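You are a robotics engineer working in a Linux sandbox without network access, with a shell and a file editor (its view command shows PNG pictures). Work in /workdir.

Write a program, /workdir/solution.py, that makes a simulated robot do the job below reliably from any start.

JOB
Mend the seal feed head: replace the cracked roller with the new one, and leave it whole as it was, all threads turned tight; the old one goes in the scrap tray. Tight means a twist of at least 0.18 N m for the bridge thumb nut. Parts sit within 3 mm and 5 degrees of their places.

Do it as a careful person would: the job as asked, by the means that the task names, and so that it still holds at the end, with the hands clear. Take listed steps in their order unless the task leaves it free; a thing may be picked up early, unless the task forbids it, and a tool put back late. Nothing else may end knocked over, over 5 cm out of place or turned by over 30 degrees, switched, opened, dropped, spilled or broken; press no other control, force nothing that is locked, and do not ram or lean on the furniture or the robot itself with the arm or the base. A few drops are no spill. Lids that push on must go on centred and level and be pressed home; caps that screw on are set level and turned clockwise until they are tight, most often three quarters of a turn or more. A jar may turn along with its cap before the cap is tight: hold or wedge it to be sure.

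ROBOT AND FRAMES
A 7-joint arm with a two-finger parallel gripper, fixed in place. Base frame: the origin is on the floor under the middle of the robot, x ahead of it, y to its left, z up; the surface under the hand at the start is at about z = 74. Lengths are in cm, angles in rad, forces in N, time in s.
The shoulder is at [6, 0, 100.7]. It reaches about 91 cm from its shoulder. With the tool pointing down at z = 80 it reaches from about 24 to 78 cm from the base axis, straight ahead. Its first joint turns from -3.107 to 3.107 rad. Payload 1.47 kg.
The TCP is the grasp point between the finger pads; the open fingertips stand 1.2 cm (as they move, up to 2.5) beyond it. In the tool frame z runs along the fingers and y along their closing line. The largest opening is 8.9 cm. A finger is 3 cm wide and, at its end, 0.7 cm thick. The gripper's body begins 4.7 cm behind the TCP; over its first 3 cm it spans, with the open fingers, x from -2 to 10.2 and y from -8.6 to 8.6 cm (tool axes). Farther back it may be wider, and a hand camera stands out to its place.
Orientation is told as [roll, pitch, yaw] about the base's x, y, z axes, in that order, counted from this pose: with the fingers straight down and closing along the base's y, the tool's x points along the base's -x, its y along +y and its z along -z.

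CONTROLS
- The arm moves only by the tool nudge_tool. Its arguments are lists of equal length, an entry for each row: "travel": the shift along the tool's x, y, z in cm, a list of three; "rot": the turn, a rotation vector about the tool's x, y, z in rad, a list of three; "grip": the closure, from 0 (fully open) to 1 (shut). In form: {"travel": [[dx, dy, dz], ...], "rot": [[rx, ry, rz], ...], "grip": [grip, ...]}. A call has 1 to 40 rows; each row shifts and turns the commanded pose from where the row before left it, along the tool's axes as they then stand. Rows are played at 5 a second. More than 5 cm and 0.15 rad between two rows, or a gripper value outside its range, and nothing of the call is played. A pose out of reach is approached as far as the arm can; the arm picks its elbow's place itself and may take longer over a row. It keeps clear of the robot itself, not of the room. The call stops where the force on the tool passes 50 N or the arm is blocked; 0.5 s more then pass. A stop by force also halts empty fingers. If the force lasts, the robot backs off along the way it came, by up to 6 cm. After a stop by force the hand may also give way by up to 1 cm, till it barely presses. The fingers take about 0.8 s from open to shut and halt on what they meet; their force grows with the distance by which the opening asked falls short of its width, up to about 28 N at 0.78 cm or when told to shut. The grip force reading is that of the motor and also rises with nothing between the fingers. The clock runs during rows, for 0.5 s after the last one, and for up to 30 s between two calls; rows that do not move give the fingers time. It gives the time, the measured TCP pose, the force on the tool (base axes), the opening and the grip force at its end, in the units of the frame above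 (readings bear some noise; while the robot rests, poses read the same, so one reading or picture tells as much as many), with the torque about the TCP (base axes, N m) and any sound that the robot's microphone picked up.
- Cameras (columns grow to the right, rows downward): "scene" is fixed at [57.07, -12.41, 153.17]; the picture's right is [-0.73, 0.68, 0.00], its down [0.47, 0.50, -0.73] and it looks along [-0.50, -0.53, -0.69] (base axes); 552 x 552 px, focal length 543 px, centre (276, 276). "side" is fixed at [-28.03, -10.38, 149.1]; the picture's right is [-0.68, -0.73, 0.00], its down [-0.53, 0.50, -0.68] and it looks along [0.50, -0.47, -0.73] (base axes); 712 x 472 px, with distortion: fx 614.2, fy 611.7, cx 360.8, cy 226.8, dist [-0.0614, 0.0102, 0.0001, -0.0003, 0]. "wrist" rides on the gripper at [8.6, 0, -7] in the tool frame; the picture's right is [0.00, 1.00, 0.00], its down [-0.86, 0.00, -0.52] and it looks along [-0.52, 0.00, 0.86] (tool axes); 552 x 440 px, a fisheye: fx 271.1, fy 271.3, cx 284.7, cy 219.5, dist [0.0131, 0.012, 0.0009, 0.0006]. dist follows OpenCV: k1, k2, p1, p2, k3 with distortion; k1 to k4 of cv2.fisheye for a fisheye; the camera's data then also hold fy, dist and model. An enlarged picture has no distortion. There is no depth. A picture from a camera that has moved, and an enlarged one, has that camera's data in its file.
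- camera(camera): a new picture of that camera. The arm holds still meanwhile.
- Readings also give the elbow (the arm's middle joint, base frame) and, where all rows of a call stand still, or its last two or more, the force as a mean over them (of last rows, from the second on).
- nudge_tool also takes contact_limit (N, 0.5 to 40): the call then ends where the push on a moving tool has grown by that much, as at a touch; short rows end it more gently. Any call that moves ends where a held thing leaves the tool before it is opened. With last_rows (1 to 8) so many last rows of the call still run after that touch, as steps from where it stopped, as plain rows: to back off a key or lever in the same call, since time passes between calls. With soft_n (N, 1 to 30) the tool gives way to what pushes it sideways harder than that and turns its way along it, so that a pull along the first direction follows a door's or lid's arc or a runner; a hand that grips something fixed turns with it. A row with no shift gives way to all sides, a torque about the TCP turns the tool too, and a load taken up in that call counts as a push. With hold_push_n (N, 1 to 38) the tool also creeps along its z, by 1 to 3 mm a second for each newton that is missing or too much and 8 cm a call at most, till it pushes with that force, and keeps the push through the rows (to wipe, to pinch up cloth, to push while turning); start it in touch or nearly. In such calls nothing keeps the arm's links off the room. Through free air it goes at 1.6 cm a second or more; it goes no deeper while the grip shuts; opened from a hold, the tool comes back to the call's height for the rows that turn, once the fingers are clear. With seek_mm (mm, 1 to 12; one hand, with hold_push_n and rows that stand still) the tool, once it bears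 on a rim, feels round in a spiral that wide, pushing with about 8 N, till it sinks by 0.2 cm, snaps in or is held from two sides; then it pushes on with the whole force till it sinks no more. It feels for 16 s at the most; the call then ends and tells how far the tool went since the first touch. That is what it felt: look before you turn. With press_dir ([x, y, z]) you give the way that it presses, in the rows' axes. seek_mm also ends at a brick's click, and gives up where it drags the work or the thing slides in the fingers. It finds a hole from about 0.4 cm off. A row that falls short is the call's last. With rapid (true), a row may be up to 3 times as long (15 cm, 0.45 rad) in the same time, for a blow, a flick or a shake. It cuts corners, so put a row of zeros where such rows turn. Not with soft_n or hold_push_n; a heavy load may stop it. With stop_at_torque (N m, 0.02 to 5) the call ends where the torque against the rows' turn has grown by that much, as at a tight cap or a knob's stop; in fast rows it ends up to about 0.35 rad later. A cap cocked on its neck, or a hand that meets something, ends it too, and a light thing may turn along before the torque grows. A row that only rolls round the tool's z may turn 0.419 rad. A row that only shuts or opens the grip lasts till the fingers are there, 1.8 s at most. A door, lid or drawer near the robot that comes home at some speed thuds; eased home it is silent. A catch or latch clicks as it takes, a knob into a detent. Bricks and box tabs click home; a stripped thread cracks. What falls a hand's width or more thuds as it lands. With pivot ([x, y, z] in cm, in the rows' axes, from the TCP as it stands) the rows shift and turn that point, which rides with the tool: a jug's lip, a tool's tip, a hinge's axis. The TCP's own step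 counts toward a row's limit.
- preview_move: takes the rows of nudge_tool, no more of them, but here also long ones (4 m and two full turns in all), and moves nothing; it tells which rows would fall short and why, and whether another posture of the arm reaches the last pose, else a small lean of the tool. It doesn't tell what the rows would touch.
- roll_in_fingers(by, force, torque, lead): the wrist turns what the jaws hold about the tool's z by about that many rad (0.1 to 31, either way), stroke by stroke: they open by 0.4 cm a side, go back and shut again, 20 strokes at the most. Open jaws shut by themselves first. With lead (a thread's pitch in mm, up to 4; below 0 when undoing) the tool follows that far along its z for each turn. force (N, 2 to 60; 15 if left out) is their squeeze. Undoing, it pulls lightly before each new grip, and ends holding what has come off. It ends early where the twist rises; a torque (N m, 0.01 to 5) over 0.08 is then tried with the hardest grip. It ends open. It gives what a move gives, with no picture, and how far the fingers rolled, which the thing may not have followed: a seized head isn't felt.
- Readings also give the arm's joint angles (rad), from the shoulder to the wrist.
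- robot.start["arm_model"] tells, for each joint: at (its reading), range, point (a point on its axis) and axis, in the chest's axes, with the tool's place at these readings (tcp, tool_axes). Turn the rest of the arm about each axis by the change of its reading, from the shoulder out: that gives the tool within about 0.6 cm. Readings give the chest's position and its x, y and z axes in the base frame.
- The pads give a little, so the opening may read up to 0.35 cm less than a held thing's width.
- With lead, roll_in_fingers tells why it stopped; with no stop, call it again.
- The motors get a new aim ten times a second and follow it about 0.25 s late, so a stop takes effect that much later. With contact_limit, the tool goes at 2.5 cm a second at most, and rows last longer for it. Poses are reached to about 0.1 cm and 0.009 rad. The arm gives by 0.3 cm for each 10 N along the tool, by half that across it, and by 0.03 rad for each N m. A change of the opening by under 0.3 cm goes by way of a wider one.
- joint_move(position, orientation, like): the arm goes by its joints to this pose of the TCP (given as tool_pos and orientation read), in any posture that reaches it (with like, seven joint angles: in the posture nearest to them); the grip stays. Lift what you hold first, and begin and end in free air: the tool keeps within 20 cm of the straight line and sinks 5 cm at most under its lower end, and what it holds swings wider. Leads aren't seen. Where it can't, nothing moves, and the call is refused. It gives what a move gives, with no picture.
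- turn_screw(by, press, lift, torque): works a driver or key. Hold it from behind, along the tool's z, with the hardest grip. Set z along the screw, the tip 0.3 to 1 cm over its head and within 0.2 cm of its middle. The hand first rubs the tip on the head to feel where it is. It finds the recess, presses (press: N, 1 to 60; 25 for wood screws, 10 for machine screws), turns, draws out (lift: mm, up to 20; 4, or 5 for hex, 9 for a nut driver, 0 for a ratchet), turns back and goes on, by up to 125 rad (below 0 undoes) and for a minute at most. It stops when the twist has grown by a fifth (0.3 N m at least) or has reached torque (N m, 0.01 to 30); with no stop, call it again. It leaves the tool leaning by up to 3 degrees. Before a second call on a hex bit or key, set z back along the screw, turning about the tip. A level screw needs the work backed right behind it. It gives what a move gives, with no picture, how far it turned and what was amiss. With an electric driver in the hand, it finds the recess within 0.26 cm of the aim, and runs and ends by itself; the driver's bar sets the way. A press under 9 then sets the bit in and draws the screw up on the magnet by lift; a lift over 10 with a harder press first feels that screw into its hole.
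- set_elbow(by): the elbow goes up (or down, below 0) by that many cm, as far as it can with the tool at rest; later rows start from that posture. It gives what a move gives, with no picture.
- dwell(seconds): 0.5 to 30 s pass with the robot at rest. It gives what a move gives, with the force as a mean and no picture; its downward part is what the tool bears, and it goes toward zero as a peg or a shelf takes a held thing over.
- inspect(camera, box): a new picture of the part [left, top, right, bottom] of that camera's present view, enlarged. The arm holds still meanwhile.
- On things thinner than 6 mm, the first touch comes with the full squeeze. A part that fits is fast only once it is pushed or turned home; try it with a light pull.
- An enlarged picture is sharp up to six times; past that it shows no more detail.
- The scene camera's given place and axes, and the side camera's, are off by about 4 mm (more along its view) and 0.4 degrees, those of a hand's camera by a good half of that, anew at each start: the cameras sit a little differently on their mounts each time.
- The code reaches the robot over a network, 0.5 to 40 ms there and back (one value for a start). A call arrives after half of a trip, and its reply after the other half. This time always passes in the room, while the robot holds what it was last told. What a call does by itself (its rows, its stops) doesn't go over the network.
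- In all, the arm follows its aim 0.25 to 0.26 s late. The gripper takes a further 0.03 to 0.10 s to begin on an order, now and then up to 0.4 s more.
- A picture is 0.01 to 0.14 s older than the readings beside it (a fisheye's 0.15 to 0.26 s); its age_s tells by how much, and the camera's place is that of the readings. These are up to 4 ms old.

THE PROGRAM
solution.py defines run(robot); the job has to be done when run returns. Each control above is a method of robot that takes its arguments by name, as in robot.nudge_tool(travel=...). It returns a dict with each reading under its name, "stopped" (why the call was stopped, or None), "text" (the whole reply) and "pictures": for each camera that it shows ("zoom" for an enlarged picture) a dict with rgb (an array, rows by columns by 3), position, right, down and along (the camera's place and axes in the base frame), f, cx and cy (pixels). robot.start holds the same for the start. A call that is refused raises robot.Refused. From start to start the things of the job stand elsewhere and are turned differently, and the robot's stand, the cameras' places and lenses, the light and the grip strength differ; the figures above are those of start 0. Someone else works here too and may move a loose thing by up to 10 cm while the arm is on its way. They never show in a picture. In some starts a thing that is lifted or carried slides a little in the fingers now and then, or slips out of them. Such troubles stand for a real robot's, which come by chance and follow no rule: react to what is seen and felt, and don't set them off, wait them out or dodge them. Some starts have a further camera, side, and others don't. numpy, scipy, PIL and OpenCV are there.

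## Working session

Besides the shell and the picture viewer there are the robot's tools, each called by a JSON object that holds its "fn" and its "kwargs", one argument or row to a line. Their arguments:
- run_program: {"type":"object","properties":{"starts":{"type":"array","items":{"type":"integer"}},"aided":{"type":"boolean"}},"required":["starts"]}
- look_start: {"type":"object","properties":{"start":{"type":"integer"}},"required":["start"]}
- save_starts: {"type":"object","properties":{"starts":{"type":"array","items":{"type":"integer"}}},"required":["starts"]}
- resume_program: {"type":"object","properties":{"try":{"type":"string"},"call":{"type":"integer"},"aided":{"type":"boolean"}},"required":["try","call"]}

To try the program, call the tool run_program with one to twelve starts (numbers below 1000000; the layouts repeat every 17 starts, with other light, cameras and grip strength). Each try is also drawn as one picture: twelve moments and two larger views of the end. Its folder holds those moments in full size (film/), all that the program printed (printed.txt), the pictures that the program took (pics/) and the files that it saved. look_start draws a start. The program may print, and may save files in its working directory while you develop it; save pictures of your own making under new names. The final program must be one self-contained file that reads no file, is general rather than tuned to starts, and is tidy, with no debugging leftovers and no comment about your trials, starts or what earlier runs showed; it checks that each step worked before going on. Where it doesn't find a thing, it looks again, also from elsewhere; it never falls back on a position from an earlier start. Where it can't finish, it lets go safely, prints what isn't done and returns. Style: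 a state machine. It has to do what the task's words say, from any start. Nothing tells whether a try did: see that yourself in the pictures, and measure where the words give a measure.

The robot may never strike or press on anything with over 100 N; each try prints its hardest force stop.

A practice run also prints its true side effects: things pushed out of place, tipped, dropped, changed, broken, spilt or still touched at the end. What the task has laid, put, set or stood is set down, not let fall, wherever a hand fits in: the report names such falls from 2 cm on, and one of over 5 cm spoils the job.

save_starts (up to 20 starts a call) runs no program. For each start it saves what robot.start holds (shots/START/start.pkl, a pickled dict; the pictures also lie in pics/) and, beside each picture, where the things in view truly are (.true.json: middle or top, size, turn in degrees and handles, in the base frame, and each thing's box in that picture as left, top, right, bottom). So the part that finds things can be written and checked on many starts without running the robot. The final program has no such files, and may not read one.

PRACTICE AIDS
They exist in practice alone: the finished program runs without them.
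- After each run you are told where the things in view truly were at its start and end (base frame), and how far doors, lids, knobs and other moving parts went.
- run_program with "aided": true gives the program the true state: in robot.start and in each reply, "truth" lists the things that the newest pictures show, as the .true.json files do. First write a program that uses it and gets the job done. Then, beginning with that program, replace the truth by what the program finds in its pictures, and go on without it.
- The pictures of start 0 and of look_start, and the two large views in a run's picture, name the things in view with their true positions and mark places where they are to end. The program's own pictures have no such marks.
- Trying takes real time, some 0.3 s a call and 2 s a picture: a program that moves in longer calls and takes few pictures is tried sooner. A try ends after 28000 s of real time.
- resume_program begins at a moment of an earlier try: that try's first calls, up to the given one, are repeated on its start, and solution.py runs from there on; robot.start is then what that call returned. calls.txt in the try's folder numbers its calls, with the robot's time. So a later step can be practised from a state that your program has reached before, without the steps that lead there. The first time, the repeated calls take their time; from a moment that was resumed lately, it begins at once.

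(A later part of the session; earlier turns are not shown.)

{"fn": "run_program", "kwargs": {
  "starts": [5,7,12],
  "aided": true
}}

```text
start 5: the program ran to its end; ended at 670 s after 368 calls; force stops 0; side effects: none; picture: runs/007_start5/film.png
truly, at the start (base frame, cm): new roller middle [63.7, 6.8, 75.2], turned -125.0 degrees; knurled feed roller middle [65.0, 17.5, 79.3], turned -90.0 degrees; guide flange middle [65.0, 22.5, 80.5], turned -90.0 degrees; axle bridge middle [65.0, 20.0, 81.8], turned -90.0 degrees; bridge thumb nut middle [65.0, 27.8, 83.1], turned -90.0 degrees; bridge thumb nut middle [65.0, 12.2, 83.1], turned -90.0 degrees; cracked roller middle [65.0, 22.5, 78.7], turned -90.0 degrees; scrap top [48.6, 2.7, 74.4], turned -71.0 degrees; scrap tray middle [48.6, 2.7, 75.5], turned -71.0 degrees
truly, at the end (base frame, cm): new roller middle [65.0, 22.5, 78.7], turned 53.0 degrees; knurled feed roller middle [65.0, 17.5, 79.3], turned -90.0 degrees; guide flange middle [65.0, 22.6, 80.5], turned -94.0 degrees; axle bridge middle [65.0, 20.0, 81.8], turned -90.0 degrees; bridge thumb nut middle [65.0, 27.8, 83.1], turned -1.0 degrees; bridge thumb nut middle [68.4, 45.2, 74.8], turned 41.0 degrees; cracked roller middle [48.5, 2.6, 75.6], turned -161.0 degrees; scrap top [48.6, 2.7, 74.4], turned -71.0 degrees; leaflet middle [89.2, 24.2, 87.3], turned -70.0 degrees; scrap tray middle [48.6, 2.7, 75.5], turned -71.0 degrees
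0, 'foot_top_z': [74.0, 75.6]} 1.991238898038469 0
down 477.9 [65.05, 35.79, 76.99] [0.002, 0.0, -1.48] [-0.5, -0.2, 0.8] [0.0, -0.02, 0.0] 4.16 0.0  
grip 479.1 [65.06, 35.79, 77.01] [0.002, 0.0, -1.48] [0.2, 0.9, -0.2] [0.01, 0.0, 0.0] 0.03 16.5  
 held nut1_lifted [-7.89 -0.88 -1.15] 0 0.03
 held nut1_above [15.75 -0.09  5.18] 0 0.03
 held nut1_close [31.31 -0.19  7.13] 0 0.03
ins 494.0 [65.34, -19.1, 90.27] [-0.002, 0.0, -1.573] [0.3, -0.3, 0.5] [-0.01, 0.01, -0.02] 0.03 16.0  
 held nut1_in [46.9  -0.43  7.17] 0 0.03
   -> {'name': 'bridge thumb nut', 'centre': [65.0, 27.8, 83.1], 'size': [2.6, 2.5, 1.6], 'yaw': -1.0, 'tilt': 0, 'foot_top_z': [82.3, 83.9]}
first 497.6 [65.33, -19.11, 87.98] [0.004, -0.005, 0.346] [-0.2, 0.1, 0.1] [0.03, 0.0, 0.01] 0.03 16.1  
pull 499.2 [65.39, -19.16, 88.2] [0.004, -0.005, 0.347] [-1.0, -0.3, 0.1] [0.04, 0.01, -0.01] 0.03 16.2  
  on 0 509.7 [64.97, 12.23, 85.53] [0.001, 0.002, 0.057] [-0.6, 0.1, 0.7] [-0.03, 0.01, 0.01] 2.07 0.1  
  on 1 519.0 [65.01, 12.17, 85.57] [0.003, -0.005, 0.522] [0.5, 0.1, 0.6] [-0.01, -0.01, -0.01] 2.12 0.1  
  on 2 528.4 [65.05, 12.17, 85.44] [0.0, -0.003, 0.553] [-0.8, -0.1, -0.8] [-0.01, 0.0, 0.02] 2.08 0.0  
  on 3 537.5 [65.06, 12.22, 85.36] [0.0, 0.0, 0.562] [-0.1, 0.3, 0.1] [-0.02, 0.03, -0.01] 2.09 0.1  
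  on 4 546.9 [64.96, 12.2, 85.25] [0.004, -0.007, 0.553] [-0.3, 0.7, 0.0] [-0.02, 0.01, 0.03] 2.1 0.1  
  on 5 556.2 [65.03, 12.23, 85.29] [0.0, -0.005, 0.559] [0.7, -0.5, 0.3] [0.0, -0.02, -0.03] 2.1 0.2  
  on 6 565.8 [65.04, 12.31, 85.1] [0.0, -0.005, 0.56] [0.6, 0.3, -0.6] [0.0, 0.0, 0.02] 2.11 0.1  
  on 7 575.0 [65.01, 12.16, 85.09] [0.0, -0.003, 0.557] [-0.6, 0.7, -0.1] [0.01, -0.03, 0.01] 2.09 0.2  
roll 624.6 [65.01, 12.19, 85.04] [0.003, 0.002, 2.1] [-0.8, -0.1, -1.4] [0.01, 0.01, 0.0] 1.26 0.2  {'fingers rolled': 12.008, 'strokes': 5}
roll 650.2 [64.96, 12.21, 85.05] [0.005, -0.009, 3.056] [0.7, -0.6, 0.5] [0.01, 0.0, -0.02] 1.26 0.2 it turns too hard, or the strokes slip, at about 0.20 N m {'fingers rolled': 1.972, 'strokes': 4}
hold 651.2 [64.96, 12.21, 85.05] [0.005, -0.009, 3.056] [-0.4, 0.8, -0.1] [0.01, 0.01, 0.01] 0.58 27.7  
check 654.9 [64.96, 12.22, 85.05] [0.003, -0.01, 2.862] [0.0, -0.1, 0.3] [0.04, 0.01, 0.1] 0.51 27.9  
check 660.9 [64.95, 12.24, 85.05] [0.007, -0.005, 2.662] [1.1, 4.3, 0.0] [0.08, -0.02, 0.18] 0.57 27.9  
{'name': 'bridge thumb nut', 'centre': [65.0, 27.8, 83.1], 'size': [2.6, 2.5, 1.6], 'yaw': -1.0, 'tilt': 0, 'foot_top_z': [82.3, 83.9]}

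start 7: the program ran to its end; ended at 724 s after 365 calls; force stops 0; side effects: none; picture: runs/007_start7/film.png
truly, at the start (base frame, cm): new roller middle [23.0, -77.1, 75.2], turned 93.0 degrees; knurled feed roller middle [22.5, -65.0, 79.3], turned -180.0 degrees; guide flange middle [27.5, -65.0, 80.5], turned 180.0 degrees; axle bridge middle [25.0, -65.0, 81.8], turned -180.0 degrees; bridge thumb nut middle [32.8, -65.0, 83.1], turned -180.0 degrees; bridge thumb nut middle [17.2, -65.0, 83.1], turned -180.0 degrees; cracked roller middle [27.5, -65.0, 78.7], turned 180.0 degrees; scrap top [7.9, -60.5, 74.4], turned 56.0 degrees
truly, at the end (base frame, cm): new roller middle [30.2, -52.9, 76.5], turned -147.0 degrees; knurled feed roller middle [22.5, -65.0, 79.3], turned -180.0 degrees; guide flange middle [27.5, -65.0, 78.1], turned -179.0 degrees; axle bridge middle [24.9, -64.9, 81.8], turned 180.0 degrees; bridge thumb nut middle [32.8, -65.0, 83.1], turned -52.0 degrees; bridge thumb nut middle [17.2, -65.0, 83.1], turned -74.0 degrees; cracked roller middle [8.0, -60.5, 75.6], turned 146.0 degrees; scrap top [7.9, -60.5, 74.4], turned 56.0 degrees; scrap tray middle [7.9, -60.5, 75.5], turned 56.0 degrees; leaflet middle [27.0, -96.6, 87.3], turned -177.0 degrees
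3.23, 77.01] [0.004, 0.148, -3.084] [-0.2, -0.1, 0.3] [0.01, 0.0, 0.01] 2.52 27.5  
 held nut1_lifted [-0.4   0.03  2.11] 180 2.52
 held nut1_above [-0.39 -0.    2.09] 172 2.52
 held nut1_close [-0.39 -0.    2.1 ] 172 2.52
ins 481.2 [17.62, -65.03, 85.38] [-0.002, -0.002, -3.14] [0.8, 0.9, 0.9] [0.03, -0.04, -0.02] 2.52 27.6  
 held nut1_in [-0.42 -0.03  2.08] 171 2.52
   -> {'name': 'bridge thumb nut', 'centre': [17.2, -65.0, 83.3], 'size': [2.6, 2.5, 1.6], 'yaw': 176.0, 'tilt': 171, 'foot_top_z': [82.3, 84.3]}
first 484.7 [16.9, -64.95, 85.15] [0.002, 0.012, -0.41] [-7.9, 8.8, 3.7] [0.28, 0.15, 0.09] 2.48 27.4  
pull 485.7 [16.88, -64.93, 85.16] [0.0, 0.016, -0.415] [0.1, 0.3, 1.4] [0.04, 0.01, -0.01] 2.48 28.3 stopped in row 2: the force on the tool  
  on 0 495.1 [17.16, -65.01, 85.67] [0.002, 0.017, -0.518] [0.3, 0.0, 0.7] [0.03, -0.01, 0.0] 2.47 9.3  
  on 1 504.5 [17.05, -65.08, 85.8] [0.005, 0.019, -0.52] [-2.7, 3.3, 7.4] [0.09, 0.02, 0.02] 2.12 1.2  
  on 2 514.9 [17.18, -65.08, 85.55] [0.0, 0.019, -0.52] [0.6, 0.2, 0.0] [0.04, -0.01, -0.02] 2.58 12.4  
  on 3 524.7 [17.17, -65.03, 85.47] [0.002, 0.015, -0.508] [-0.3, -0.3, -0.5] [0.0, 0.02, 0.01] 2.45 10.4  
  on 4 534.6 [17.22, -65.08, 85.3] [0.005, 0.014, -0.501] [3.0, 0.1, -1.0] [0.03, -0.05, 0.03] 2.56 13.6  
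  on 5 544.5 [17.19, -65.04, 85.22] [0.0, 0.021, -0.502] [-0.6, -0.3, 0.3] [0.0, -0.04, 0.0] 2.57 13.5  
  on 6 554.3 [17.26, -65.0, 85.1] [0.002, 0.016, -0.502] [-0.3, 0.1, -0.5] [-0.03, -0.03, -0.01] 2.52 10.6  
  on 7 563.7 [17.21, -65.01, 85.11] [0.0, 0.011, -0.496] [0.8, 0.4, 0.7] [0.02, -0.03, -0.01] 2.47 9.9  
roll 609.0 [17.29, -64.98, 85.26] [0.015, -0.004, 1.023] [0.1, 0.5, 0.2] [0.02, 0.01, -0.02] 3.85 0.0  {'fingers rolled': 12.008, 'strokes': 5}
roll 659.0 [17.27, -65.07, 85.26] [0.018, -0.012, 1.58] [0.5, -0.1, -0.2] [-0.03, 0.0, 0.0] 3.93 0.0  {'fingers rolled': 12.008, 'strokes': 6}
roll 709.2 [17.18, -65.1, 85.47] [0.006, -0.018, 2.138] [-0.4, -0.5, -0.3] [0.0, -0.02, 0.01] 3.93 0.0  {'fingers rolled': 12.008, 'strokes': 6}
hold 710.3 [17.19, -65.09, 85.47] [0.006, -0.018, 2.138] [0.7, 0.4, 0.3] [0.01, -0.03, -0.01] 2.57 27.9  
check 712.9 [17.18, -65.04, 85.45] [0.007, -0.019, 1.943] [0.8, 0.4, 2.2] [-0.01, 0.0, -0.01] 2.57 27.7  
check 717.5 [17.18, -65.01, 85.37] [0.005, -0.016, 1.74] [0.4, 0.1, 1.2] [0.0, -0.02, 0.0] 2.56 28.4  
{'name': 'bridge thumb nut', 'centre': [17.2, -65.0, 83.1], 'size': [2.6, 2.5, 1.6], 'yaw': -74.0, 'tilt': 180, 'foot_top_z': [82.3, 83.9]}

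start 12: the program ran to its end; ended at 496 s after 320 calls; force stops 0; side effects: fh nut1 is still touched; fh leaflet is still touched; picture: runs/007_start12/film.png
truly, at the start (base frame, cm): new roller middle [60.4, -4.0, 75.2], turned -83.0 degrees; knurled feed roller middle [70.0, 7.5, 79.3], turned 90.0 degrees; guide flange middle [70.0, 2.5, 80.5], turned 90.0 degrees; axle bridge middle [70.0, 5.0, 81.8], turned 90.0 degrees; bridge thumb nut middle [70.0, -2.8, 83.1], turned 90.0 degrees; bridge thumb nut middle [70.0, 12.8, 83.1], turned 90.0 degrees; cracked roller middle [70.0, 2.5, 78.7], turned 90.0 degrees; scrap top [67.2, 26.5, 74.4], turned 79.0 degrees; leaflet middle [40.3, -0.7, 87.3], turned 100.0 degrees; scrap tray middle [67.2, 26.5, 75.5], turned 79.0 degrees
truly, at the end (base frame, cm): new roller middle [70.0, 2.5, 78.7], turned -133.0 degrees; knurled feed roller middle [70.0, 7.6, 79.3], turned 91.0 degrees; guide flange middle [69.9, 2.5, 80.5], turned 88.0 degrees; axle bridge middle [70.0, 5.0, 81.8], turned 90.0 degrees; bridge thumb nut middle [70.0, -2.8, 83.1], turned 176.0 degrees; bridge thumb nut middle [70.1, 12.8, 84.4], turned 119.0 degrees; cracked roller middle [67.3, 26.5, 75.6], turned -11.0 degrees; scrap top [67.2, 26.5, 74.4], turned 79.0 degrees; scrap tray middle [67.2, 26.5, 75.5], turned 79.0 degrees; leaflet middle [41.6, 0.9, 87.3], turned 103.0 degrees
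] [-0.06, -0.08, -0.08] 2.48 27.9 stopped in row 2: the torque grew by the amount asked; the commanded pose is now the measured one {'hardest press of base, trunk or arm so far': '56 N', 'stops so far': 8}
check 468.3 [69.98, -2.74, 85.09] [0.0, -0.002, -1.365] [-0.6, 0.1, 0.6] [0.03, 0.22, -0.18] 2.47 27.9 stopped in row 2: the torque grew by the amount asked; the commanded pose is now the measured one {'hardest press of base, trunk or arm so far': '56 N', 'stops so far': 8}
{'name': 'bridge thumb nut', 'centre': [70.0, -2.8, 83.1], 'size': [2.6, 2.5, 1.6], 'yaw': 176.0, 'tilt': 0, 'foot_top_z': [82.3, 83.9]}
pick nut1 {'name': 'bridge thumb nut', 'centre': [59.8, 5.2, 74.8], 'size': [2.6, 2.5, 1.6], 'yaw': 123.0, 'tilt': 0, 'foot_top_z': [74.0, 75.6]} 0.8841533872135016 0
down 478.7 [59.92, 5.36, 77.18] [0.005, -0.002, -1.48] [0.2, -0.2, -0.6] [-0.01, -0.01, -0.01] 4.2 0.0  {'the forearm leant on something, up to 12 N': '', 'hardest press of base, trunk or arm so far': '56 N', 'stops so far': 8}
grip 479.8 [59.92, 5.37, 77.11] [0.0, -0.003, -1.482] [-0.1, 0.1, 0.0] [0.02, -0.02, 0.0] 2.56 28.2  {'the forearm leant on something, up to 13 N': '', 'hardest press of base, trunk or arm so far': '56 N', 'stops so far': 8}
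 held nut1_lifted [-0.05  0.    2.31] 1 2.56
 held nut1_above [-0.11  0.04  2.29] 0 2.56
 held nut1_close [-0.05 -0.05  2.35] 0 2.56
ins 490.7 [70.13, 12.74, 87.05] [0.004, -0.002, -1.569] [0.0, -1.2, 0.1] [0.03, 0.0, 0.0] 2.56 27.9 stopped in row 9: the force on the tool  {'the forearm leant on something, up to 34 N': '', 'hardest press of base, trunk or arm so far': '56 N', 'stops so far': 8}
seek 494.6 [70.04, 12.85, 86.11] [0.004, -0.002, -1.569] [-4.4, 0.3, -1.8] [-0.01, 0.13, -0.01] 2.56 27.4 stopped in row 5: it sank and bears again, or is held from two sides; the commanded pose is now the measured one {'the tool went since the first touch': [-0.08, -0.05, -0.44], 'the forearm leant on something, up to 46 N': '', 'hardest press of base, trunk or arm so far': '56 N', 'stops so far': 8}
ins 496.1 [70.11, 12.9, 86.76] [0.014, -0.002, -1.565] [-0.1, -0.1, 0.1] [-0.01, 0.02, 0.02] 2.56 28.2 stopped in row 3: the force on the tool  {'the forearm leant on something, up to 39 N': '', 'hardest press of base, trunk or arm so far': '56 N', 'stops so far': 8}
 held nut1_in [-0.1  -0.04  2.36] 1 2.56
   -> {'name': 'bridge thumb nut', 'centre': [70.1, 12.8, 84.4], 'size': [2.6, 2.5, 1.6], 'yaw': 119.0, 'tilt': 1, 'foot_top_z': [83.6, 85.3]}
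NOT ON
```

```bash
cd /workdir; for d in $(ls -d runs/* | tail -3); do stat -c '%y %n' $d/solution.py $d/printed.txt; done; ls $d
```

```text
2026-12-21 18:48:35.517990705 +0000 runs/007_start12/solution.py
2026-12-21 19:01:05.234339338 +0000 runs/007_start12/printed.txt
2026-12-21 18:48:35.976357925 +0000 runs/007_start5/solution.py
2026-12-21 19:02:31.122343448 +0000 runs/007_start5/printed.txt
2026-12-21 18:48:35.868988846 +0000 runs/007_start7/solution.py
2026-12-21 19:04:17.702348549 +0000 runs/007_start7/printed.txt
calls.txt
film
film.png
log.pkl
pics
printed.txt
solution.py
```

```bash
cd /workdir; cut -c1-190 runs/007_start5/printed.txt | grep -v "^  on [1-5]" | sed -e "s/'size.*//" | head -78
```

```text
joints [0.421, 0.597, -0.122, 1.47, 0.077, 1.077, 2.354]
  un 0 39.0 [64.96, 27.79, 85.15] [0.002, 0.002, 0.131] [-6.9, -1.9, 3.4] [-0.03, 0.09, 0.01] 2.61 28.4  
  un 1 48.1 [65.04, 27.81, 85.26] [-0.002, 0.0, 0.225] [-3.6, -3.2, 0.6] [0.04, 0.04, -0.03] 2.56 28.2  
  un 2 57.1 [64.98, 27.78, 85.37] [0.001, 0.0, 0.222] [-7.5, -3.3, 3.0] [0.04, 0.01, -0.02] 2.49 27.9  
  un 3 66.4 [65.05, 27.81, 85.4] [0.0, -0.007, 0.206] [1.7, -0.7, 2.2] [0.02, 0.01, 0.03] 2.55 28.2  
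  un 4 75.0 [65.0, 27.78, 85.52] [0.002, -0.002, 0.215] [-0.3, 0.4, 1.9] [0.03, -0.03, 0.02] 2.6 27.9  
  un 5 83.8 [65.08, 27.84, 85.66] [0.0, -0.002, 0.208] [-4.2, -2.7, 2.3] [0.01, 0.01, 0.02] 2.52 27.5  
  pull 85.3 [65.08, 27.84, 85.66] [0.0, -0.002, 0.203] [0.7, -0.4, 0.6] [0.0, 0.0, -0.03] 2.52 27.4 stopped in row 5: the force on the tool  
  un 6 94.0 [64.94, 27.77, 85.77] [0.005, -0.002, 0.214] [-0.1, 0.4, 4.3] [0.0, -0.05, -0.02] 2.5 27.8  
  pull 95.2 [64.93, 27.78, 85.77] [-0.002, -0.002, 0.216] [1.7, 0.4, 0.1] [-0.12, 0.02, 0.03] 2.5 27.9 stopped in row 4: the force on the tool  
  un 7 104.0 [65.07, 27.82, 85.7] [0.0, -0.002, 0.203] [-0.4, -0.1, 2.3] [0.06, -0.07, -0.02] 2.62 28.3  
  pull 105.6 [65.05, 27.86, 86.21] [0.0, -0.002, 0.201] [0.0, -1.4, 0.5] [-0.01, 0.01, -0.02] 2.62 27.3  
joints [-0.038, 0.88, 0.77, 1.267, -0.607, 1.225, -2.599]
 held nut_up0 [0.09 0.01 1.99] 0 2.62
 held nut_over0 [0.08 0.02 2.01] 0 2.62
touch 115.9 [51.06, 20.11, 76.78] [-0.004, 0.002, -1.571] [-0.3, 0.2, 0.1] [0.0, 0.02, 0.01] 2.62 28.2 stopped in row 8: the force on the tool  
  un 0 131.5 [64.96, 12.21, 85.15] [0.0, -0.002, -0.154] [-0.6, -0.5, 2.5] [-0.01, -0.09, 0.06] 2.46 27.6  
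  un 1 140.2 [64.94, 12.19, 85.25] [0.0, 0.0, -0.028] [-1.4, -3.8, 1.8] [0.06, -0.03, -0.02] 2.46 27.7  
  un 2 149.0 [65.02, 12.21, 85.35] [-0.003, 0.0, -0.039] [-0.1, -2.9, 1.3] [-0.02, 0.07, -0.01] 2.56 27.6  
  un 3 157.6 [64.94, 12.19, 85.45] [0.001, -0.002, -0.035] [-1.3, -2.4, 3.4] [0.0, 0.02, -0.02] 2.58 28.2  
  un 4 166.8 [65.03, 12.19, 85.54] [0.002, -0.004, -0.037] [1.8, -1.9, 2.3] [-0.01, 0.05, 0.02] 2.48 28.0  
  un 5 175.9 [65.04, 12.2, 85.59] [0.002, 0.0, -0.045] [3.4, -1.1, 0.6] [-0.09, -0.09, 0.02] 2.56 28.1  
  pull 177.8 [65.05, 12.2, 85.59] [0.0, 0.003, -0.046] [-0.4, -1.5, 0.6] [-0.05, 0.0, 0.01] 2.56 28.0 stopped in row 5: the force on the tool  
  un 6 187.0 [65.0, 12.19, 85.85] [0.0, -0.002, -0.045] [-0.8, -1.5, 4.1] [-0.08, 0.03, -0.05] 2.58 28.1  
  pull 188.7 [65.0, 12.19, 85.85] [0.0, 0.0, -0.052] [-0.4, -1.2, -0.4] [-0.02, -0.02, 0.05] 2.58 27.5 stopped in row 5: the force on the tool  
  un 7 197.5 [64.87, 12.22, 85.74] [0.0, 0.0, -0.051] [0.1, -0.6, 0.3] [-0.03, -0.01, 0.07] 2.58 27.6  
  pull 199.1 [64.84, 12.17, 86.12] [0.0, -0.002, -0.053] [1.3, 0.9, -0.5] [-0.01, 0.02, 0.04] 2.58 28.2  
joints [-0.332, 0.654, 0.686, 1.595, -0.459, 1.058, -2.608]
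 held nut_up1 [-0.08 -0.04  2.01] 0 2.58
 held nut_over1 [-0.05  0.03  2.05] 0 2.58
touch 209.9 [65.0, 36.02, 76.83] [0.002, 0.003, -1.571] [0.6, 0.7, 1.2] [-0.06, 0.0, -0.01] 2.58 28.0 stopped in row 7: the force on the tool  
grip 217.2 [64.98, 20.06, 84.04] [-0.001, 0.0, -1.571] [-0.2, 0.5, 0.3] [0.03, 0.02, 0.01] 2.43 27.9  
 held bridge_up [-0.07  0.05  2.23] 0 2.43
 held bridge_over [-0.05  0.    2.23] 0 2.43
touch 226.5 [55.07, 35.98, 76.74] [-0.001, 0.002, -1.571] [-0.9, 1.2, 2.4] [0.46, -0.1, 0.03] 2.43 28.2 stopped in row 8: the force on the tool  
OFF 230.4 [65.21, 22.07, 88.24] [-0.004, -0.005, -1.569] [-0.7, 0.0, -1.0] [-0.02, -0.03, 0.02] 3.63 0.0  
[65.  22.5 88.5]
grip 235.6 [64.97, 22.67, 82.95] [0.0, -0.004, -1.569] [0.4, 0.7, -0.8] [-0.01, 0.05, -0.01] 2.07 28.1  
 held flange_up [-0.11 -0.    2.49] 0 2.07
 held flange_over [-0.12  0.02  2.51] 0 2.07
touch 245.3 [45.14, 28.01, 77.07] [0.0, -0.004, -1.569] [-0.6, -0.2, 0.3] [0.0, -0.02, -0.02] 2.07 27.6 stopped in row 8: the force on the tool  
grip 255.1 [65.07, 22.76, 80.4] [-0.003, -0.002, -1.567] [-2.4, 0.6, 0.7] [0.0, 0.09, 0.01] 4.98 27.5  
 held old_up [-0.25  0.03  1.71] 1 4.98
 held old_over [-0.23  0.06  1.72] 1 4.98
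touch 265.3 [48.77, 2.67, 77.32] [0.002, 0.0, -2.807] [-1.2, 0.0, 0.9] [0.05, -0.01, 0.03] 4.98 27.7 stopped in row 8: the force on the tool  
pick new {'name': 'new roller', 'centre': [63.7, 6.8, 75.2], 
down 278.2 [63.68, 6.76, 76.65] [-0.002, 0.0, 1.597] [0.7, -0.2, -0.1] [0.0, 0.02, 0.02] 7.03 0.0  
grip 279.9 [63.68, 6.77, 76.66] [-0.002, 0.0, 1.604] [0.7, 0.1, -0.7] [-0.03, 0.02, 0.02] 4.94 27.3  
 held new_lifted [-0.01  0.04  1.48] 0 4.94
 held new_above [ 0.02 -0.02  1.45] 0 4.94
 held new_close [-0.02 -0.01  1.43] 0 4.94
ins 298.0 [65.07, 22.55, 80.54] [0.004, 0.0, -1.572] [-0.9, 0.0, 0.3] [-0.03, 0.01, 0.02] 4.94 27.5 stopped in row 25: the force on the tool 
seek 304.4 [64.95, 22.45, 80.17] [0.01, 0.009, -1.568] [-0.5, -0.7, -0.9] [-0.01, -0.03, 0.01] 4.94 27.5 stopped in row 5: it sank and bears again, or is held from two sides; the commanded p
ins 305.6 [64.95, 22.47, 80.17] [0.01, 0.009, -1.566] [-0.2, 0.9, 0.2] [-0.02, 0.01, 0.0] 4.94 27.1 stopped in row 3: the force on the tool  
 held new_in [0.02 0.04 1.47] 1 4.94
   -> {'name': 'new roller', 'centre': [65.0, 22.5, 78.7], 
OFF 309.7 [45.24, 27.47, 88.02] [0.003, -0.002, -1.487] [-0.2, 0.3, -0.9] [-0.01, 0.01, -0.01] 3.8 0.0  
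[45.1 27.8 88.5]
pick flange {'name': 'guide flange', 'centre': [45.1, 27.8, 74.6], 
down 316.7 [45.0, 27.86, 76.98] [-0.004, 0.001, -1.48] [0.4, 0.4, -0.3] [-0.02, 0.01, 0.01] 3.8 0.1  
grip 317.8 [44.97, 27.9, 77.0] [0.002, 0.0, -1.482] [-0.1, 0.4, 0.3] [0.06, -0.03, -0.01] 2.11 28.4  
 held flange_lifted [-0.11  0.01  2.46] 0 2.11
 held flange_above [-0.1   0.    2.46] 0 2.11
 held flange_close [-0.1   0.01  2.45] 0 2.11
ins 330.0 [64.99, 22.69, 82.92] [-0.002, -0.005, -1.571] [-0.3, -0.3, -0.4] [-0.03, 0.0, 0.0] 2.11 27.4 stopped in row 17: the force on the tool 
 held flange_in [-0.08  0.01  2.42] 0 2.11
   -> {'name': 'guide flange', 'centre': [65.0, 22.6, 80.5], 
pick bridge {'name': 'axle bridge', 'centre': [55.1, 35.9, 74.5], 
down 339.1 [55.08, 35.77, 76.51] [0.004, 0.002, -1.566] [0.2, 0.5, 1.6] [0.05, -0.02, 0.04] 4.15 0.0  
grip 340.3 [55.09, 35.77, 76.54] [0.002, 0.002, -1.566] [-1.0, 0.7, 0.7] [0.14, 0.04, 0.03] 2.42 27.5  
 held bridge_lifted [ 0.13 -0.03  2.02] 0 2.42
 held bridge_above [0.15 0.04 2.08] 0 2.42
 held bridge_close [ 0.08 -0.02  2.06] 0 2.42
ins 353.2 [65.06, 19.96, 83.82] [0.003, 0.001, -1.571] [-0.9, -0.3, 0.0] [0.07, 0.01, 0.0] 2.42 27.5 stopped in row 16: the force on the tool 
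 held bridge_in [0.14 0.03 2.02] 0 2.42
   -> {'name': 'axle bridge', 'centre': [65.1, 20.1, 81.8], 
pick nut0 {'name': 'bridge thumb nut', 'centre': [51.1, 20.2, 74.8], 
down 363.3 [51.22, 20.23, 76.8] [-0.003, 0.0, -1.478] [0.1, -0.1, 0.0] [-0.01, 0.01, 0.02] 4.23 0.1  
```

```bash
cd /workdir; grep -v -e "^  on" -e "^  un" -e pull runs/007_start7/printed.txt | sed -e "s/'size.*'tilt'/tilt/" | cut -c1-200 | head -62; echo; grep -e held -e leant -e OFF -e MOVED runs/007_start12/printed.txt | cut -c1-230 | awk '!/leant/ || c++<4'
```

```text
joints [-0.876, 0.972, -0.792, 1.047, 0.646, 1.346, 2.129]
joints [-1.206, 1.005, 0.061, 0.824, -0.052, 1.311, -2.588]
 held nut_up0 [0.06 0.03 2.03] 0 2.53
 held nut_over0 [0.05 0.04 2.05] 0 2.53
touch 112.2 [25.01, -51.2, 76.81] [0.002, 0.0, -3.141] [0.2, 0.7, 0.3] [0.06, 0.0, -0.02] 2.53 27.5 stopped in row 8: the force on the tool  
joints [-1.435, 0.764, 0.054, 1.241, -0.04, 1.138, -2.597]
 held nut_up1 [ 0.06 -0.07  1.98] 0 2.56
 held nut_over1 [ 0.01 -0.03  1.97] 0 2.56
touch 202.8 [33.09, -51.11, 76.75] [0.0, -0.002, -3.141] [0.1, 0.3, 0.8] [0.0, -0.03, -0.02] 2.56 28.0 stopped in row 9: the force on the tool  
grip 211.9 [24.92, -64.98, 84.05] [-0.007, 0.003, 3.138] [-0.4, -0.1, 1.8] [-0.03, -0.1, 0.02] 2.39 27.4  
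 held bridge_up [ 0.1  -0.04  2.29] 0 2.39
 held bridge_over [0.14 0.01 2.21] 0 2.39
touch 221.3 [17.0, -45.04, 76.77] [-0.005, 0.002, 3.138] [0.2, -0.3, 0.3] [-0.02, -0.11, 0.02] 2.39 27.8 stopped in row 7: the force on the tool  
grip 228.9 [27.54, -64.99, 83.02] [0.002, -0.004, -3.138] [0.4, 0.2, -0.3] [-0.03, -0.03, 0.0] 2.08 28.2  
 held flange_up [-0.03 -0.02  2.49] 0 2.08
 held flange_over [-0.07 -0.01  2.55] 1 2.08
touch 238.7 [41.01, -55.09, 77.15] [0.0, 0.0, -3.14] [-0.3, 0.5, 1.5] [-0.04, 0.02, 0.03] 2.08 28.0 stopped in row 8: the force on the tool  
grip 246.4 [27.46, -64.95, 80.34] [0.0, 0.0, -3.14] [0.3, 0.2, 0.1] [0.01, 0.02, 0.03] 5.04 27.6  
 held old_up [ 0.06 -0.03  1.68] 0 5.04
 held old_over [ 0.03 -0.02  1.6 ] 0 5.04
touch 255.6 [7.99, -60.48, 77.27] [0.002, 0.003, 2.548] [-0.2, 0.2, 0.3] [0.01, 0.01, 0.06] 5.04 27.7 stopped in row 6: the force on the tool  
pick new {'name': 'new roller', 'centre': [23.0, -77.1, 75.2], tilt: 0, 'foot_top_z': [74.0, 76.4]} -0.5653612600113055 0.45
down 266.8 [22.99, -77.01, 77.07] [0.0, 0.45, 1.604] [0.0, 0.3, 0.2] [-0.01, 0.0, 0.02] 7.08 0.1  
grip 268.4 [23.0, -77.01, 77.08] [0.002, 0.45, 1.604] [-0.6, 0.1, -0.2] [0.01, 0.06, 0.01] 4.98 28.1  
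 held new_lifted [-0.73 -0.01  1.72] 0 4.98
touch 277.0 [33.03, -41.19, 77.1] [-0.002, 0.449, 1.597] [0.2, -0.5, 0.3] [-0.03, 0.02, -0.01] 4.98 27.8 stopped in row 8: the force on the tool  
pick new {'name': 'new roller', 'centre': [33.0, -41.3, 75.2], tilt: 0, 'foot_top_z': [74.0, 76.4]} 1.9941592653589792 0
down 287.5 [33.19, -41.23, 76.68] [-0.002, -0.003, -3.084] [-0.2, -0.3, -0.2] [-0.01, 0.05, -0.01] 7.05 0.2  
grip 289.2 [33.2, -41.23, 76.7] [-0.005, 0.004, -3.082] [0.1, 0.8, -0.5] [-0.01, 0.01, 0.01] 4.98 27.4  
 held new_lifted [-0.04  0.04  1.51] 0 4.98
OFF 293.4 [28.13, -62.17, 88.41] [-0.005, 0.002, -3.126] [-0.8, 0.9, -1.4] [-0.06, -0.03, -0.03] 0.01 22.5 stopped in row 7: the held thing left the tool; the commanded pose is now the measured one 
[ 27.5 -65.   88.5]
 held new_above [ 2.19 -9.18 11.96] 90 0.01
 held new_close [  3.31 -14.52  15.23] 90 0.01
ins 302.6 [26.8, -67.66, 91.82] [0.012, 0.002, -3.136] [-0.2, -0.4, -0.3] [0.01, 0.01, 0.0] 0.01 22.5  {'out of reach, approached as far as the arm can': 'row 3 (row 3: the arm is stretched; short by 
 held new_in [  3.45 -14.92  15.15] 90 0.01
   -> {'name': 'new roller', 'centre': [30.2, -52.9, 76.5], tilt: 90, 'foot_top_z': [73.9, 79.1]}
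pick flange {'name': 'guide flange', 'centre': [41.0, -55.1, 74.6], tilt: 0, 'foot_top_z': [74.0, 75.2]} 1.9941592653589792 0
down 311.4 [40.94, -55.25, 77.0] [0.002, -0.002, -3.08] [-0.1, 0.5, -0.2] [0.01, -0.01, -0.01] 3.75 0.1  
grip 312.5 [40.94, -55.26, 77.01] [0.002, -0.002, -3.08] [0.4, -0.3, 0.9] [-0.04, -0.04, 0.01] 2.09 27.9  
 held flange_lifted [0.08 0.   2.4 ] 0 2.09
 held flange_above [0.12 0.02 2.36] 0 2.09
 held flange_close [ 0.05 -0.03  2.38] 0 2.09
ins 324.9 [27.39, -64.99, 82.23] [-0.002, 0.004, 3.141] [-0.2, 0.4, -1.3] [0.01, 0.0, 0.01] 2.09 27.4  
 held flange_in [0.1  0.01 2.43] 0 2.09
   -> {'name': 'guide flange', 'centre': [27.5, -65.0, 79.8], tilt: 0, 'foot_top_z': [79.2, 80.5]}
pick bridge {'name': 'axle bridge', 'centre': [17.1, -45.0, 74.5], tilt: 0, 'foot_top_z': [74.0, 75.0]} 2.0 0
down 334.3 [17.13, -45.0, 76.76] [-0.002, -0.002, 3.138] [0.6, -0.3, -0.1] [0.0, 0.02, 0.01] 4.25 0.1  
grip 335.5 [17.13, -45.0, 76.77] [-0.002, -0.002, 3.14] [-0.5, 0.3, 1.8] [-0.02, 0.18, -0.07] 2.39 28.5  
 held bridge_lifted [-0.09 -0.03  2.24] 0 2.39
 held bridge_above [-0.03  0.02  2.26] 0 2.39
 held bridge_close [-0.01  0.04  2.32] 0 2.39
ins 347.4 [25.0, -64.94, 84.09] [0.001, 0.0, 3.14] [0.4, -0.4, 0.4] [0.01, -0.1, -0.03] 2.39 27.7 stopped in row 16: the force on the tool 
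 held bridge_in [-0.1  -0.04  2.29] 0 2.39
   -> {'name': 'axle bridge', 'centre': [24.9, -64.9, 81.8], tilt: 0, 'foot_top_z': [81.3, 82.3]}
pick nut0 {'name': 'bridge thumb nut', 'centre': [25.1, -51.2, 74.8], tilt: 0, 'foot_top_z': [74.0, 75.6]} 1.3309583017216624 0
down 356.0 [25.09, -51.33, 76.81] [0.0, 0.001, 2.999] [-1.1, -0.1, -1.1] [0.01, 0.01, 0.0] 4.25 0.0  
grip 357.2 [25.08, -51.33, 76.79] [0.0, 0.001, 2.999] [0.5, 0.2, -0.3] [0.0, 0.02, 0.03] 2.47 28.0  
 held nut0_lifted [-0.05 -0.03  1.99] 0 2.47
 held nut0_above [-0.02  0.    1.98] 0 2.47
 held nut0_close [-0.07  0.01  2.04] 0 2.47
ins 365.5 [32.86, -65.0, 85.7] [0.002, 0.0, 3.139] [0.0, 0.1, 1.3] [0.0, 0.02, 0.02] 2.47 28.0 stopped in row 8: the force on the tool  

  un 6 86.9 [70.05, -2.8, 85.61] [-0.002, -0.004, -0.056] [1.4, -1.2, -0.3] [0.1, 0.08, -0.02] 2.62 27.9  {'the forearm leant on something, up to 14 N': ''}
  pull 88.3 [70.05, -2.8, 85.61] [-0.003, -0.005, -0.049] [0.5, 1.1, -0.8] [0.04, 0.04, 0.03] 2.62 27.8 stopped in row 4: the force on the tool  {'the forearm leant on something, up to 14 N': ''}
  un 7 97.0 [69.96, -2.84, 85.85] [-0.003, -0.002, -0.065] [-2.7, 0.1, -0.1] [0.03, 0.05, -0.03] 2.5 28.1  {'the forearm leant on something, up to 19 N': ''}
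  pull 98.6 [69.86, -2.86, 86.14] [-0.003, -0.002, -0.065] [-0.6, 0.5, 0.5] [0.01, 0.01, -0.01] 2.5 27.3  {'the forearm leant on something, up to 19 N': ''}
 held nut_up0 [-0.15 -0.05  1.88] 0 2.5
 held nut_over0 [-0.13  0.04  1.97] 0 2.5
  un 0 123.9 [70.01, 12.87, 85.17] [0.0, -0.007, -1.757] [2.9, -1.9, -0.4] [-0.03, 0.13, -0.04] 2.59 28.3 stopped in row 11: the arm was blocked (forearm on something outside); the commanded pose is now the measured one {'the fore
  un 1 132.2 [69.97, 12.83, 85.17] [0.007, -0.016, -1.063] [0.0, -3.9, 3.7] [0.02, -0.1, -0.03] 2.47 28.2 stopped in row 13: the arm was blocked (forearm on something outside); the commanded pose is now the measured one {'the fore
  un 2 140.5 [69.97, 12.82, 85.24] [0.008, -0.021, -0.946] [0.5, 2.6, 0.1] [0.11, 0.15, -0.01] 2.58 27.6 stopped in row 13: the arm was blocked (forearm on something outside); the commanded pose is now the measured one {'the forea
  un 3 148.5 [69.95, 12.83, 85.34] [0.007, -0.033, -0.864] [0.8, -0.8, -0.5] [0.06, -0.04, 0.01] 2.53 27.8 stopped in row 13: the arm was blocked (forearm on something outside); the commanded pose is now the measured one {'the for
  un 4 157.3 [69.89, 12.85, 85.68] [0.0, -0.045, -0.552] [1.6, 0.4, -0.3] [0.04, -0.04, 0.0] 2.58 28.0 stopped in row 14: the arm was blocked (forearm on something outside); the commanded pose is now the measured one {'the forearm
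  un 5 166.3 [69.89, 12.84, 85.46] [-0.009, -0.065, -0.291] [0.1, 1.5, -0.6] [0.07, 0.07, 0.03] 2.59 28.2 stopped in row 15: the arm was blocked (forearm on something outside); the commanded pose is now the measured one {'the fore
  un 6 176.4 [69.98, 12.84, 85.58] [-0.023, -0.07, -0.094] [-2.0, -1.1, -0.8] [0.0, 0.09, 0.02] 2.49 28.0 stopped in row 15: the arm was blocked (forearm on something outside); the commanded pose is now the measured one {'the fore
  un 7 185.9 [69.8, 12.85, 85.63] [-0.011, -0.079, -0.199] [-0.5, -0.1, -0.3] [0.11, 0.12, 0.05] 2.49 27.8 stopped in row 15: the arm was blocked (forearm on something outside); the commanded pose is now the measured one {'the for
 held nut_up1 [-0.01  0.03  1.88] 7 2.54
 held nut_over1 [0.02 0.02 1.93] 7 2.54
 held bridge_up [0.07 0.02 2.3 ] 0 2.38
 held bridge_over [ 0.09 -0.    2.32] 0 2.38
 held flange_up [ 0.12 -0.06  2.49] 0 2.08
 held flange_over [0.07 0.   2.57] 0 2.08
 held old_up [ 0.06 -0.03  1.65] 1 5.02
 held old_over [0.08 0.05 1.67] 0 5.02
 held new_lifted [-0.11 -0.04  1.48] 0 5.0
 held new_above [-0.12  0.01  1.47] 0 5.0
 held new_close [-0.13 -0.05  1.53] 0 5.0
seek 291.8 [70.06, 2.62, 80.22] [-0.002, 0.002, -1.567] [-0.6, -0.6, -1.6] [0.0, 0.01, 0.0] 5.0 27.3 stopped in row 5: it sank and bears again, or is held from two sides; the commanded pose is now the measured one {'the tool went 
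 held new_in [-0.13 -0.05  1.53] 0 5.0
 held flange_lifted [ 0.08 -0.02  2.2 ] 0 2.16
 held flange_above [0.13 0.01 2.25] 0 2.11
 held flange_close [ 0.12 -0.02  2.2 ] 0 2.11
seek 323.3 [69.91, 2.36, 82.75] [0.014, 0.007, -1.571] [0.7, 0.0, 0.5] [-0.03, 0.0, -0.01] 2.11 27.7 stopped in row 5: it sank and bears again, or is held from two sides; the commanded pose is now the measured one {'the tool went 
 held flange_in [ 0.1  -0.05  2.26] 1 2.11
 held bridge_lifted [-0.14  0.02  1.22] 6 2.42
 held bridge_above [-0.09 -0.04  1.2 ] 6 2.42
 held bridge_close [-0.1  -0.02  1.2 ] 6 2.36
seek 355.1 [70.09, 5.13, 83.59] [-0.009, 0.016, -1.572] [-0.1, 0.3, 1.2] [0.05, 0.01, 0.01] 2.39 27.6 stopped in row 5: it sank and bears again, or is held from two sides; the commanded pose is now the measured one {'the tool went
 held bridge_in [-0.15  0.02  1.19] 4 2.39
 held nut0_lifted [0.09 0.   2.11] 0 2.57
 held nut0_above [0.1  0.01 2.13] 1 2.57
 held nut0_close [ 0.04 -0.    2.07] 0 2.57
 held nut0_in [ 0.07 -0.    2.07] 0 2.57
 held nut1_lifted [-0.05  0.    2.31] 1 2.56
 held nut1_above [-0.11  0.04  2.29] 0 2.56
 held nut1_close [-0.05 -0.05  2.35] 0 2.56
seek 494.6 [70.04, 12.85, 86.11] [0.004, -0.002, -1.569] [-4.4, 0.3, -1.8] [-0.01, 0.13, -0.01] 2.56 27.4 stopped in row 5: it sank and bears again, or is held from two sides; the commanded pose is now the measured one {'the tool 
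 held nut1_in [-0.1  -0.04  2.36] 1 2.56
```

```bash
cd /workdir; sed -e "s/'size.*'tilt'/tilt/" runs/007_start5/printed.txt | cut -c1-210 | sed -n '84,108p'; echo;  sed -e "s/'size.*'tilt'/tilt/" runs/007_start7/printed.txt | cut -c1-210 | grep -A12 "^roll" | head -12; grep -B3 -A3 -e "nut1" runs/007_start7/printed.txt | sed -e "s/'size.*'tilt'/tilt/" | cut -c1-200 | head -8; python3 - <<'E'
import pickle
for s in (5,7):
    L=pickle.load(open(f'runs/007_start{s}/log.pkl','rb'))
    prev=None
    for tag,pic,p,R,tr,op in L:
        c=sorted((t['centre'],t['tilt']) for t in tr if 'nut' in t['name'] and t['centre'][2]<80)
        if c!=prev: print(s,tag,c)
        prev=c
E
```

```text
 held nut0_in [-0.04  0.    2.  ] 0 2.57
   -> {'name': 'bridge thumb nut', 'centre': [65.0, 27.8, 83.7], tilt: 0, 'foot_top_z': [82.9, 84.5]}
first 378.4 [64.97, 27.76, 85.63] [-0.002, -0.002, 1.195] [3.2, -1.7, 2.6] [-0.1, -0.1, -0.02] 2.57 28.1  
pull 379.9 [64.97, 27.77, 85.63] [-0.004, 0.0, 1.194] [2.5, -1.5, -0.4] [-0.01, -0.04, -0.02] 2.57 27.8  
  on 0 389.2 [64.92, 27.7, 85.5] [0.0, 0.002, 0.927] [-0.7, -2.1, 0.5] [-0.03, -0.03, 0.02] 2.55 13.4  
  on 1 399.4 [65.01, 27.8, 85.43] [0.005, 0.004, 0.917] [0.5, 0.4, -3.3] [-0.02, -0.07, -0.01] 2.49 10.6  
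  on 2 410.7 [65.0, 27.82, 85.46] [-0.002, 0.0, 0.899] [0.0, -0.1, -0.5] [0.03, 0.04, 0.01] 2.54 11.4  
  on 3 419.8 [64.96, 27.8, 85.27] [0.002, 0.0, 0.892] [1.4, -0.4, 0.9] [-0.01, 0.02, 0.02] 2.62 12.5  
  on 4 429.4 [65.04, 27.86, 85.26] [0.0, 0.002, 0.892] [0.0, -0.6, -0.3] [-0.05, -0.07, 0.01] 2.57 13.3  
  on 5 438.3 [65.01, 27.81, 85.24] [-0.002, 0.002, 0.883] [3.8, -0.2, 1.2] [-0.02, -0.1, 0.02] 2.49 10.0  
  on 6 447.3 [64.92, 27.83, 85.08] [-0.003, 0.002, 2.74] [1.2, 0.9, -0.4] [-0.04, 0.02, -0.1] 2.46 11.7 stopped in row 10: the torque grew by the amount asked; the commanded pose is now the measured one 
roll 462.5 [65.01, 27.79, 85.03] [0.003, 0.002, -1.271] [-0.4, 0.4, -0.4] [-0.01, 0.02, 0.01] 3.78 0.0 the twist at the wrist rose to the torque asked for {'fingers rolled': 0.035, 'strokes': 2}
hold 463.7 [65.01, 27.79, 85.03] [0.002, 0.004, -1.271] [2.3, 2.1, -0.5] [0.0, 0.15, -0.06] 2.45 27.7  
check 464.6 [65.01, 27.79, 85.03] [0.002, 0.003, -1.281] [1.1, 2.1, 0.1] [-0.01, -0.13, -0.12] 2.49 28.3 stopped in row 2: the torque grew by the amount asked; the commanded pose is now the measured one 
check 467.6 [65.01, 27.8, 85.03] [0.002, 0.003, -1.283] [-1.3, 0.0, 0.1] [0.07, -0.31, -0.07] 2.49 27.8 stopped in row 2: the torque grew by the amount asked; the commanded pose is now the measured one 
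{'name': 'bridge thumb nut', 'centre': [65.0, 27.8, 83.1], tilt: 0, 'foot_top_z': [82.3, 83.9]}
pick nut1 {'name': 'bridge thumb nut', 'centre': [65.0, 35.9, 74.8], tilt: 0, 'foot_top_z': [74.0, 75.6]} 1.991238898038469 0
down 477.9 [65.05, 35.79, 76.99] [0.002, 0.0, -1.48] [-0.5, -0.2, 0.8] [0.0, -0.02, 0.0] 4.16 0.0  
grip 479.1 [65.06, 35.79, 77.01] [0.002, 0.0, -1.48] [0.2, 0.9, -0.2] [0.01, 0.0, 0.0] 0.03 16.5  
 held nut1_lifted [-7.89 -0.88 -1.15] 0 0.03
 held nut1_above [15.75 -0.09  5.18] 0 0.03
 held nut1_close [31.31 -0.19  7.13] 0 0.03
ins 494.0 [65.34, -19.1, 90.27] [-0.002, 0.0, -1.573] [0.3, -0.3, 0.5] [-0.01, 0.01, -0.02] 0.03 16.0  
 held nut1_in [46.9  -0.43  7.17] 0 0.03
   -> {'name': 'bridge thumb nut', 'centre': [65.0, 27.8, 83.1], tilt: 0, 'foot_top_z': [82.3, 83.9]}

roll 455.0 [32.87, -64.96, 84.95] [0.002, 0.0, -2.747] [-0.5, 0.8, -1.1] [0.02, -0.05, -0.01] 3.87 0.1 the twist at the wrist rose to the torque asked for {'fingers rolled': 0.017, 'strokes': 2}
hold 456.2 [32.87, -64.96, 84.96] [0.002, 0.0, -2.747] [2.1, -0.9, 0.4] [-0.08, 0.17, 0.0] 2.49 27.6  
check 457.1 [32.87, -64.96, 84.96] [0.002, 0.002, -2.759] [0.4, 0.8, -0.6] [-0.17, 0.0, -0.06] 2.49 27.7 stopped in row 2: the torque grew by the amount asked; the commanded pose is now the measured one 
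check 460.2 [32.87, -64.96, 84.96] [0.0, 0.002, -2.77] [0.1, 0.8, 0.9] [-0.13, -0.08, -0.04] 2.45 28.1 stopped in row 3: the torque grew by the amount asked; the commanded pose is now the measured one 
{'name': 'bridge thumb nut', 'centre': [32.8, -65.0, 83.1], tilt: 0, 'foot_top_z': [82.3, 83.9]}
pick nut1 {'name': 'bridge thumb nut', 'centre': [40.2, -63.5, 74.8], tilt: 180, 'foot_top_z': [74.0, 75.6]} 1.3941592653589792 0.15
down 470.3 [40.2, -63.26, 76.93] [0.003, 0.148, -3.077] [0.2, -0.5, -0.7] [0.0, 0.02, 0.01] 4.19 0.1  
grip 471.5 [40.21, -63.23, 77.01] [0.004, 0.148, -3.084] [-0.2, -0.1, 0.3] [0.01, 0.0, 0.01] 2.52 27.5  
 held nut1_lifted [-0.4   0.03  2.11] 180 2.52
 held nut1_above [-0.39 -0.    2.09] 172 2.52
 held nut1_close [-0.39 -0.    2.1 ] 172 2.52
ins 481.2 [17.62, -65.03, 85.38] [-0.002, -0.002, -3.14] [0.8, 0.9, 0.9] [0.03, -0.04, -0.02] 2.52 27.6  
check 457.1 [32.87, -64.96, 84.96] [0.002, 0.002, -2.759] [0.4, 0.8, -0.6] [-0.17, 0.0, -0.06] 2.49 27.7 stopped in row 2: the torque grew by the amount asked; the commanded pose is now the measured o
check 460.2 [32.87, -64.96, 84.96] [0.0, 0.002, -2.77] [0.1, 0.8, 0.9] [-0.13, -0.08, -0.04] 2.45 28.1 stopped in row 3: the torque grew by the amount asked; the commanded pose is now the measured one
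{'name': 'bridge thumb nut', 'centre': [32.8, -65.0, 83.1], tilt: 0, 'foot_top_z': [82.3, 83.9]}
pick nut1 {'name': 'bridge thumb nut', 'centre': [40.2, -63.5, 74.8], tilt: 180, 'foot_top_z': [74.0, 75.6]} 1.3941592653589792 0.15
down 470.3 [40.2, -63.26, 76.93] [0.003, 0.148, -3.077] [0.2, -0.5, -0.7] [0.0, 0.02, 0.01] 4.19 0.1  
grip 471.5 [40.21, -63.23, 77.01] [0.004, 0.148, -3.084] [-0.2, -0.1, 0.3] [0.01, 0.0, 0.01] 2.52 27.5  
 held nut1_lifted [-0.4   0.03  2.11] 180 2.52
 held nut1_above [-0.39 -0.    2.09] 172 2.52
5 over []
5 nut_up1 [([51.1, 20.2, 74.8], 0)]
5 studs [([51.1, 20.2, 74.8], 0), ([65.0, 35.9, 74.8], 0)]
5 nut0_lifted [([51.2, 20.2, 79.8], 0), ([65.0, 35.9, 74.8], 0)]
5 nut0_above [([65.0, 35.9, 74.8], 0)]
5 nut1_lifted [([68.4, 45.2, 74.8], 0)]
7 over []
7 nut_up1 [([25.1, -51.2, 74.8], 0)]
7 studs [([25.1, -51.2, 74.8], 0), ([33.1, -51.1, 74.8], 0)]
7 new_above [([25.1, -51.2, 74.8], 0), ([40.2, -63.5, 74.8], 180)]
7 nut0_lifted [([40.2, -63.5, 74.8], 180)]
7 nut1_lifted [([40.1, -63.4, 79.9], 180)]
7 nut1_above []
```

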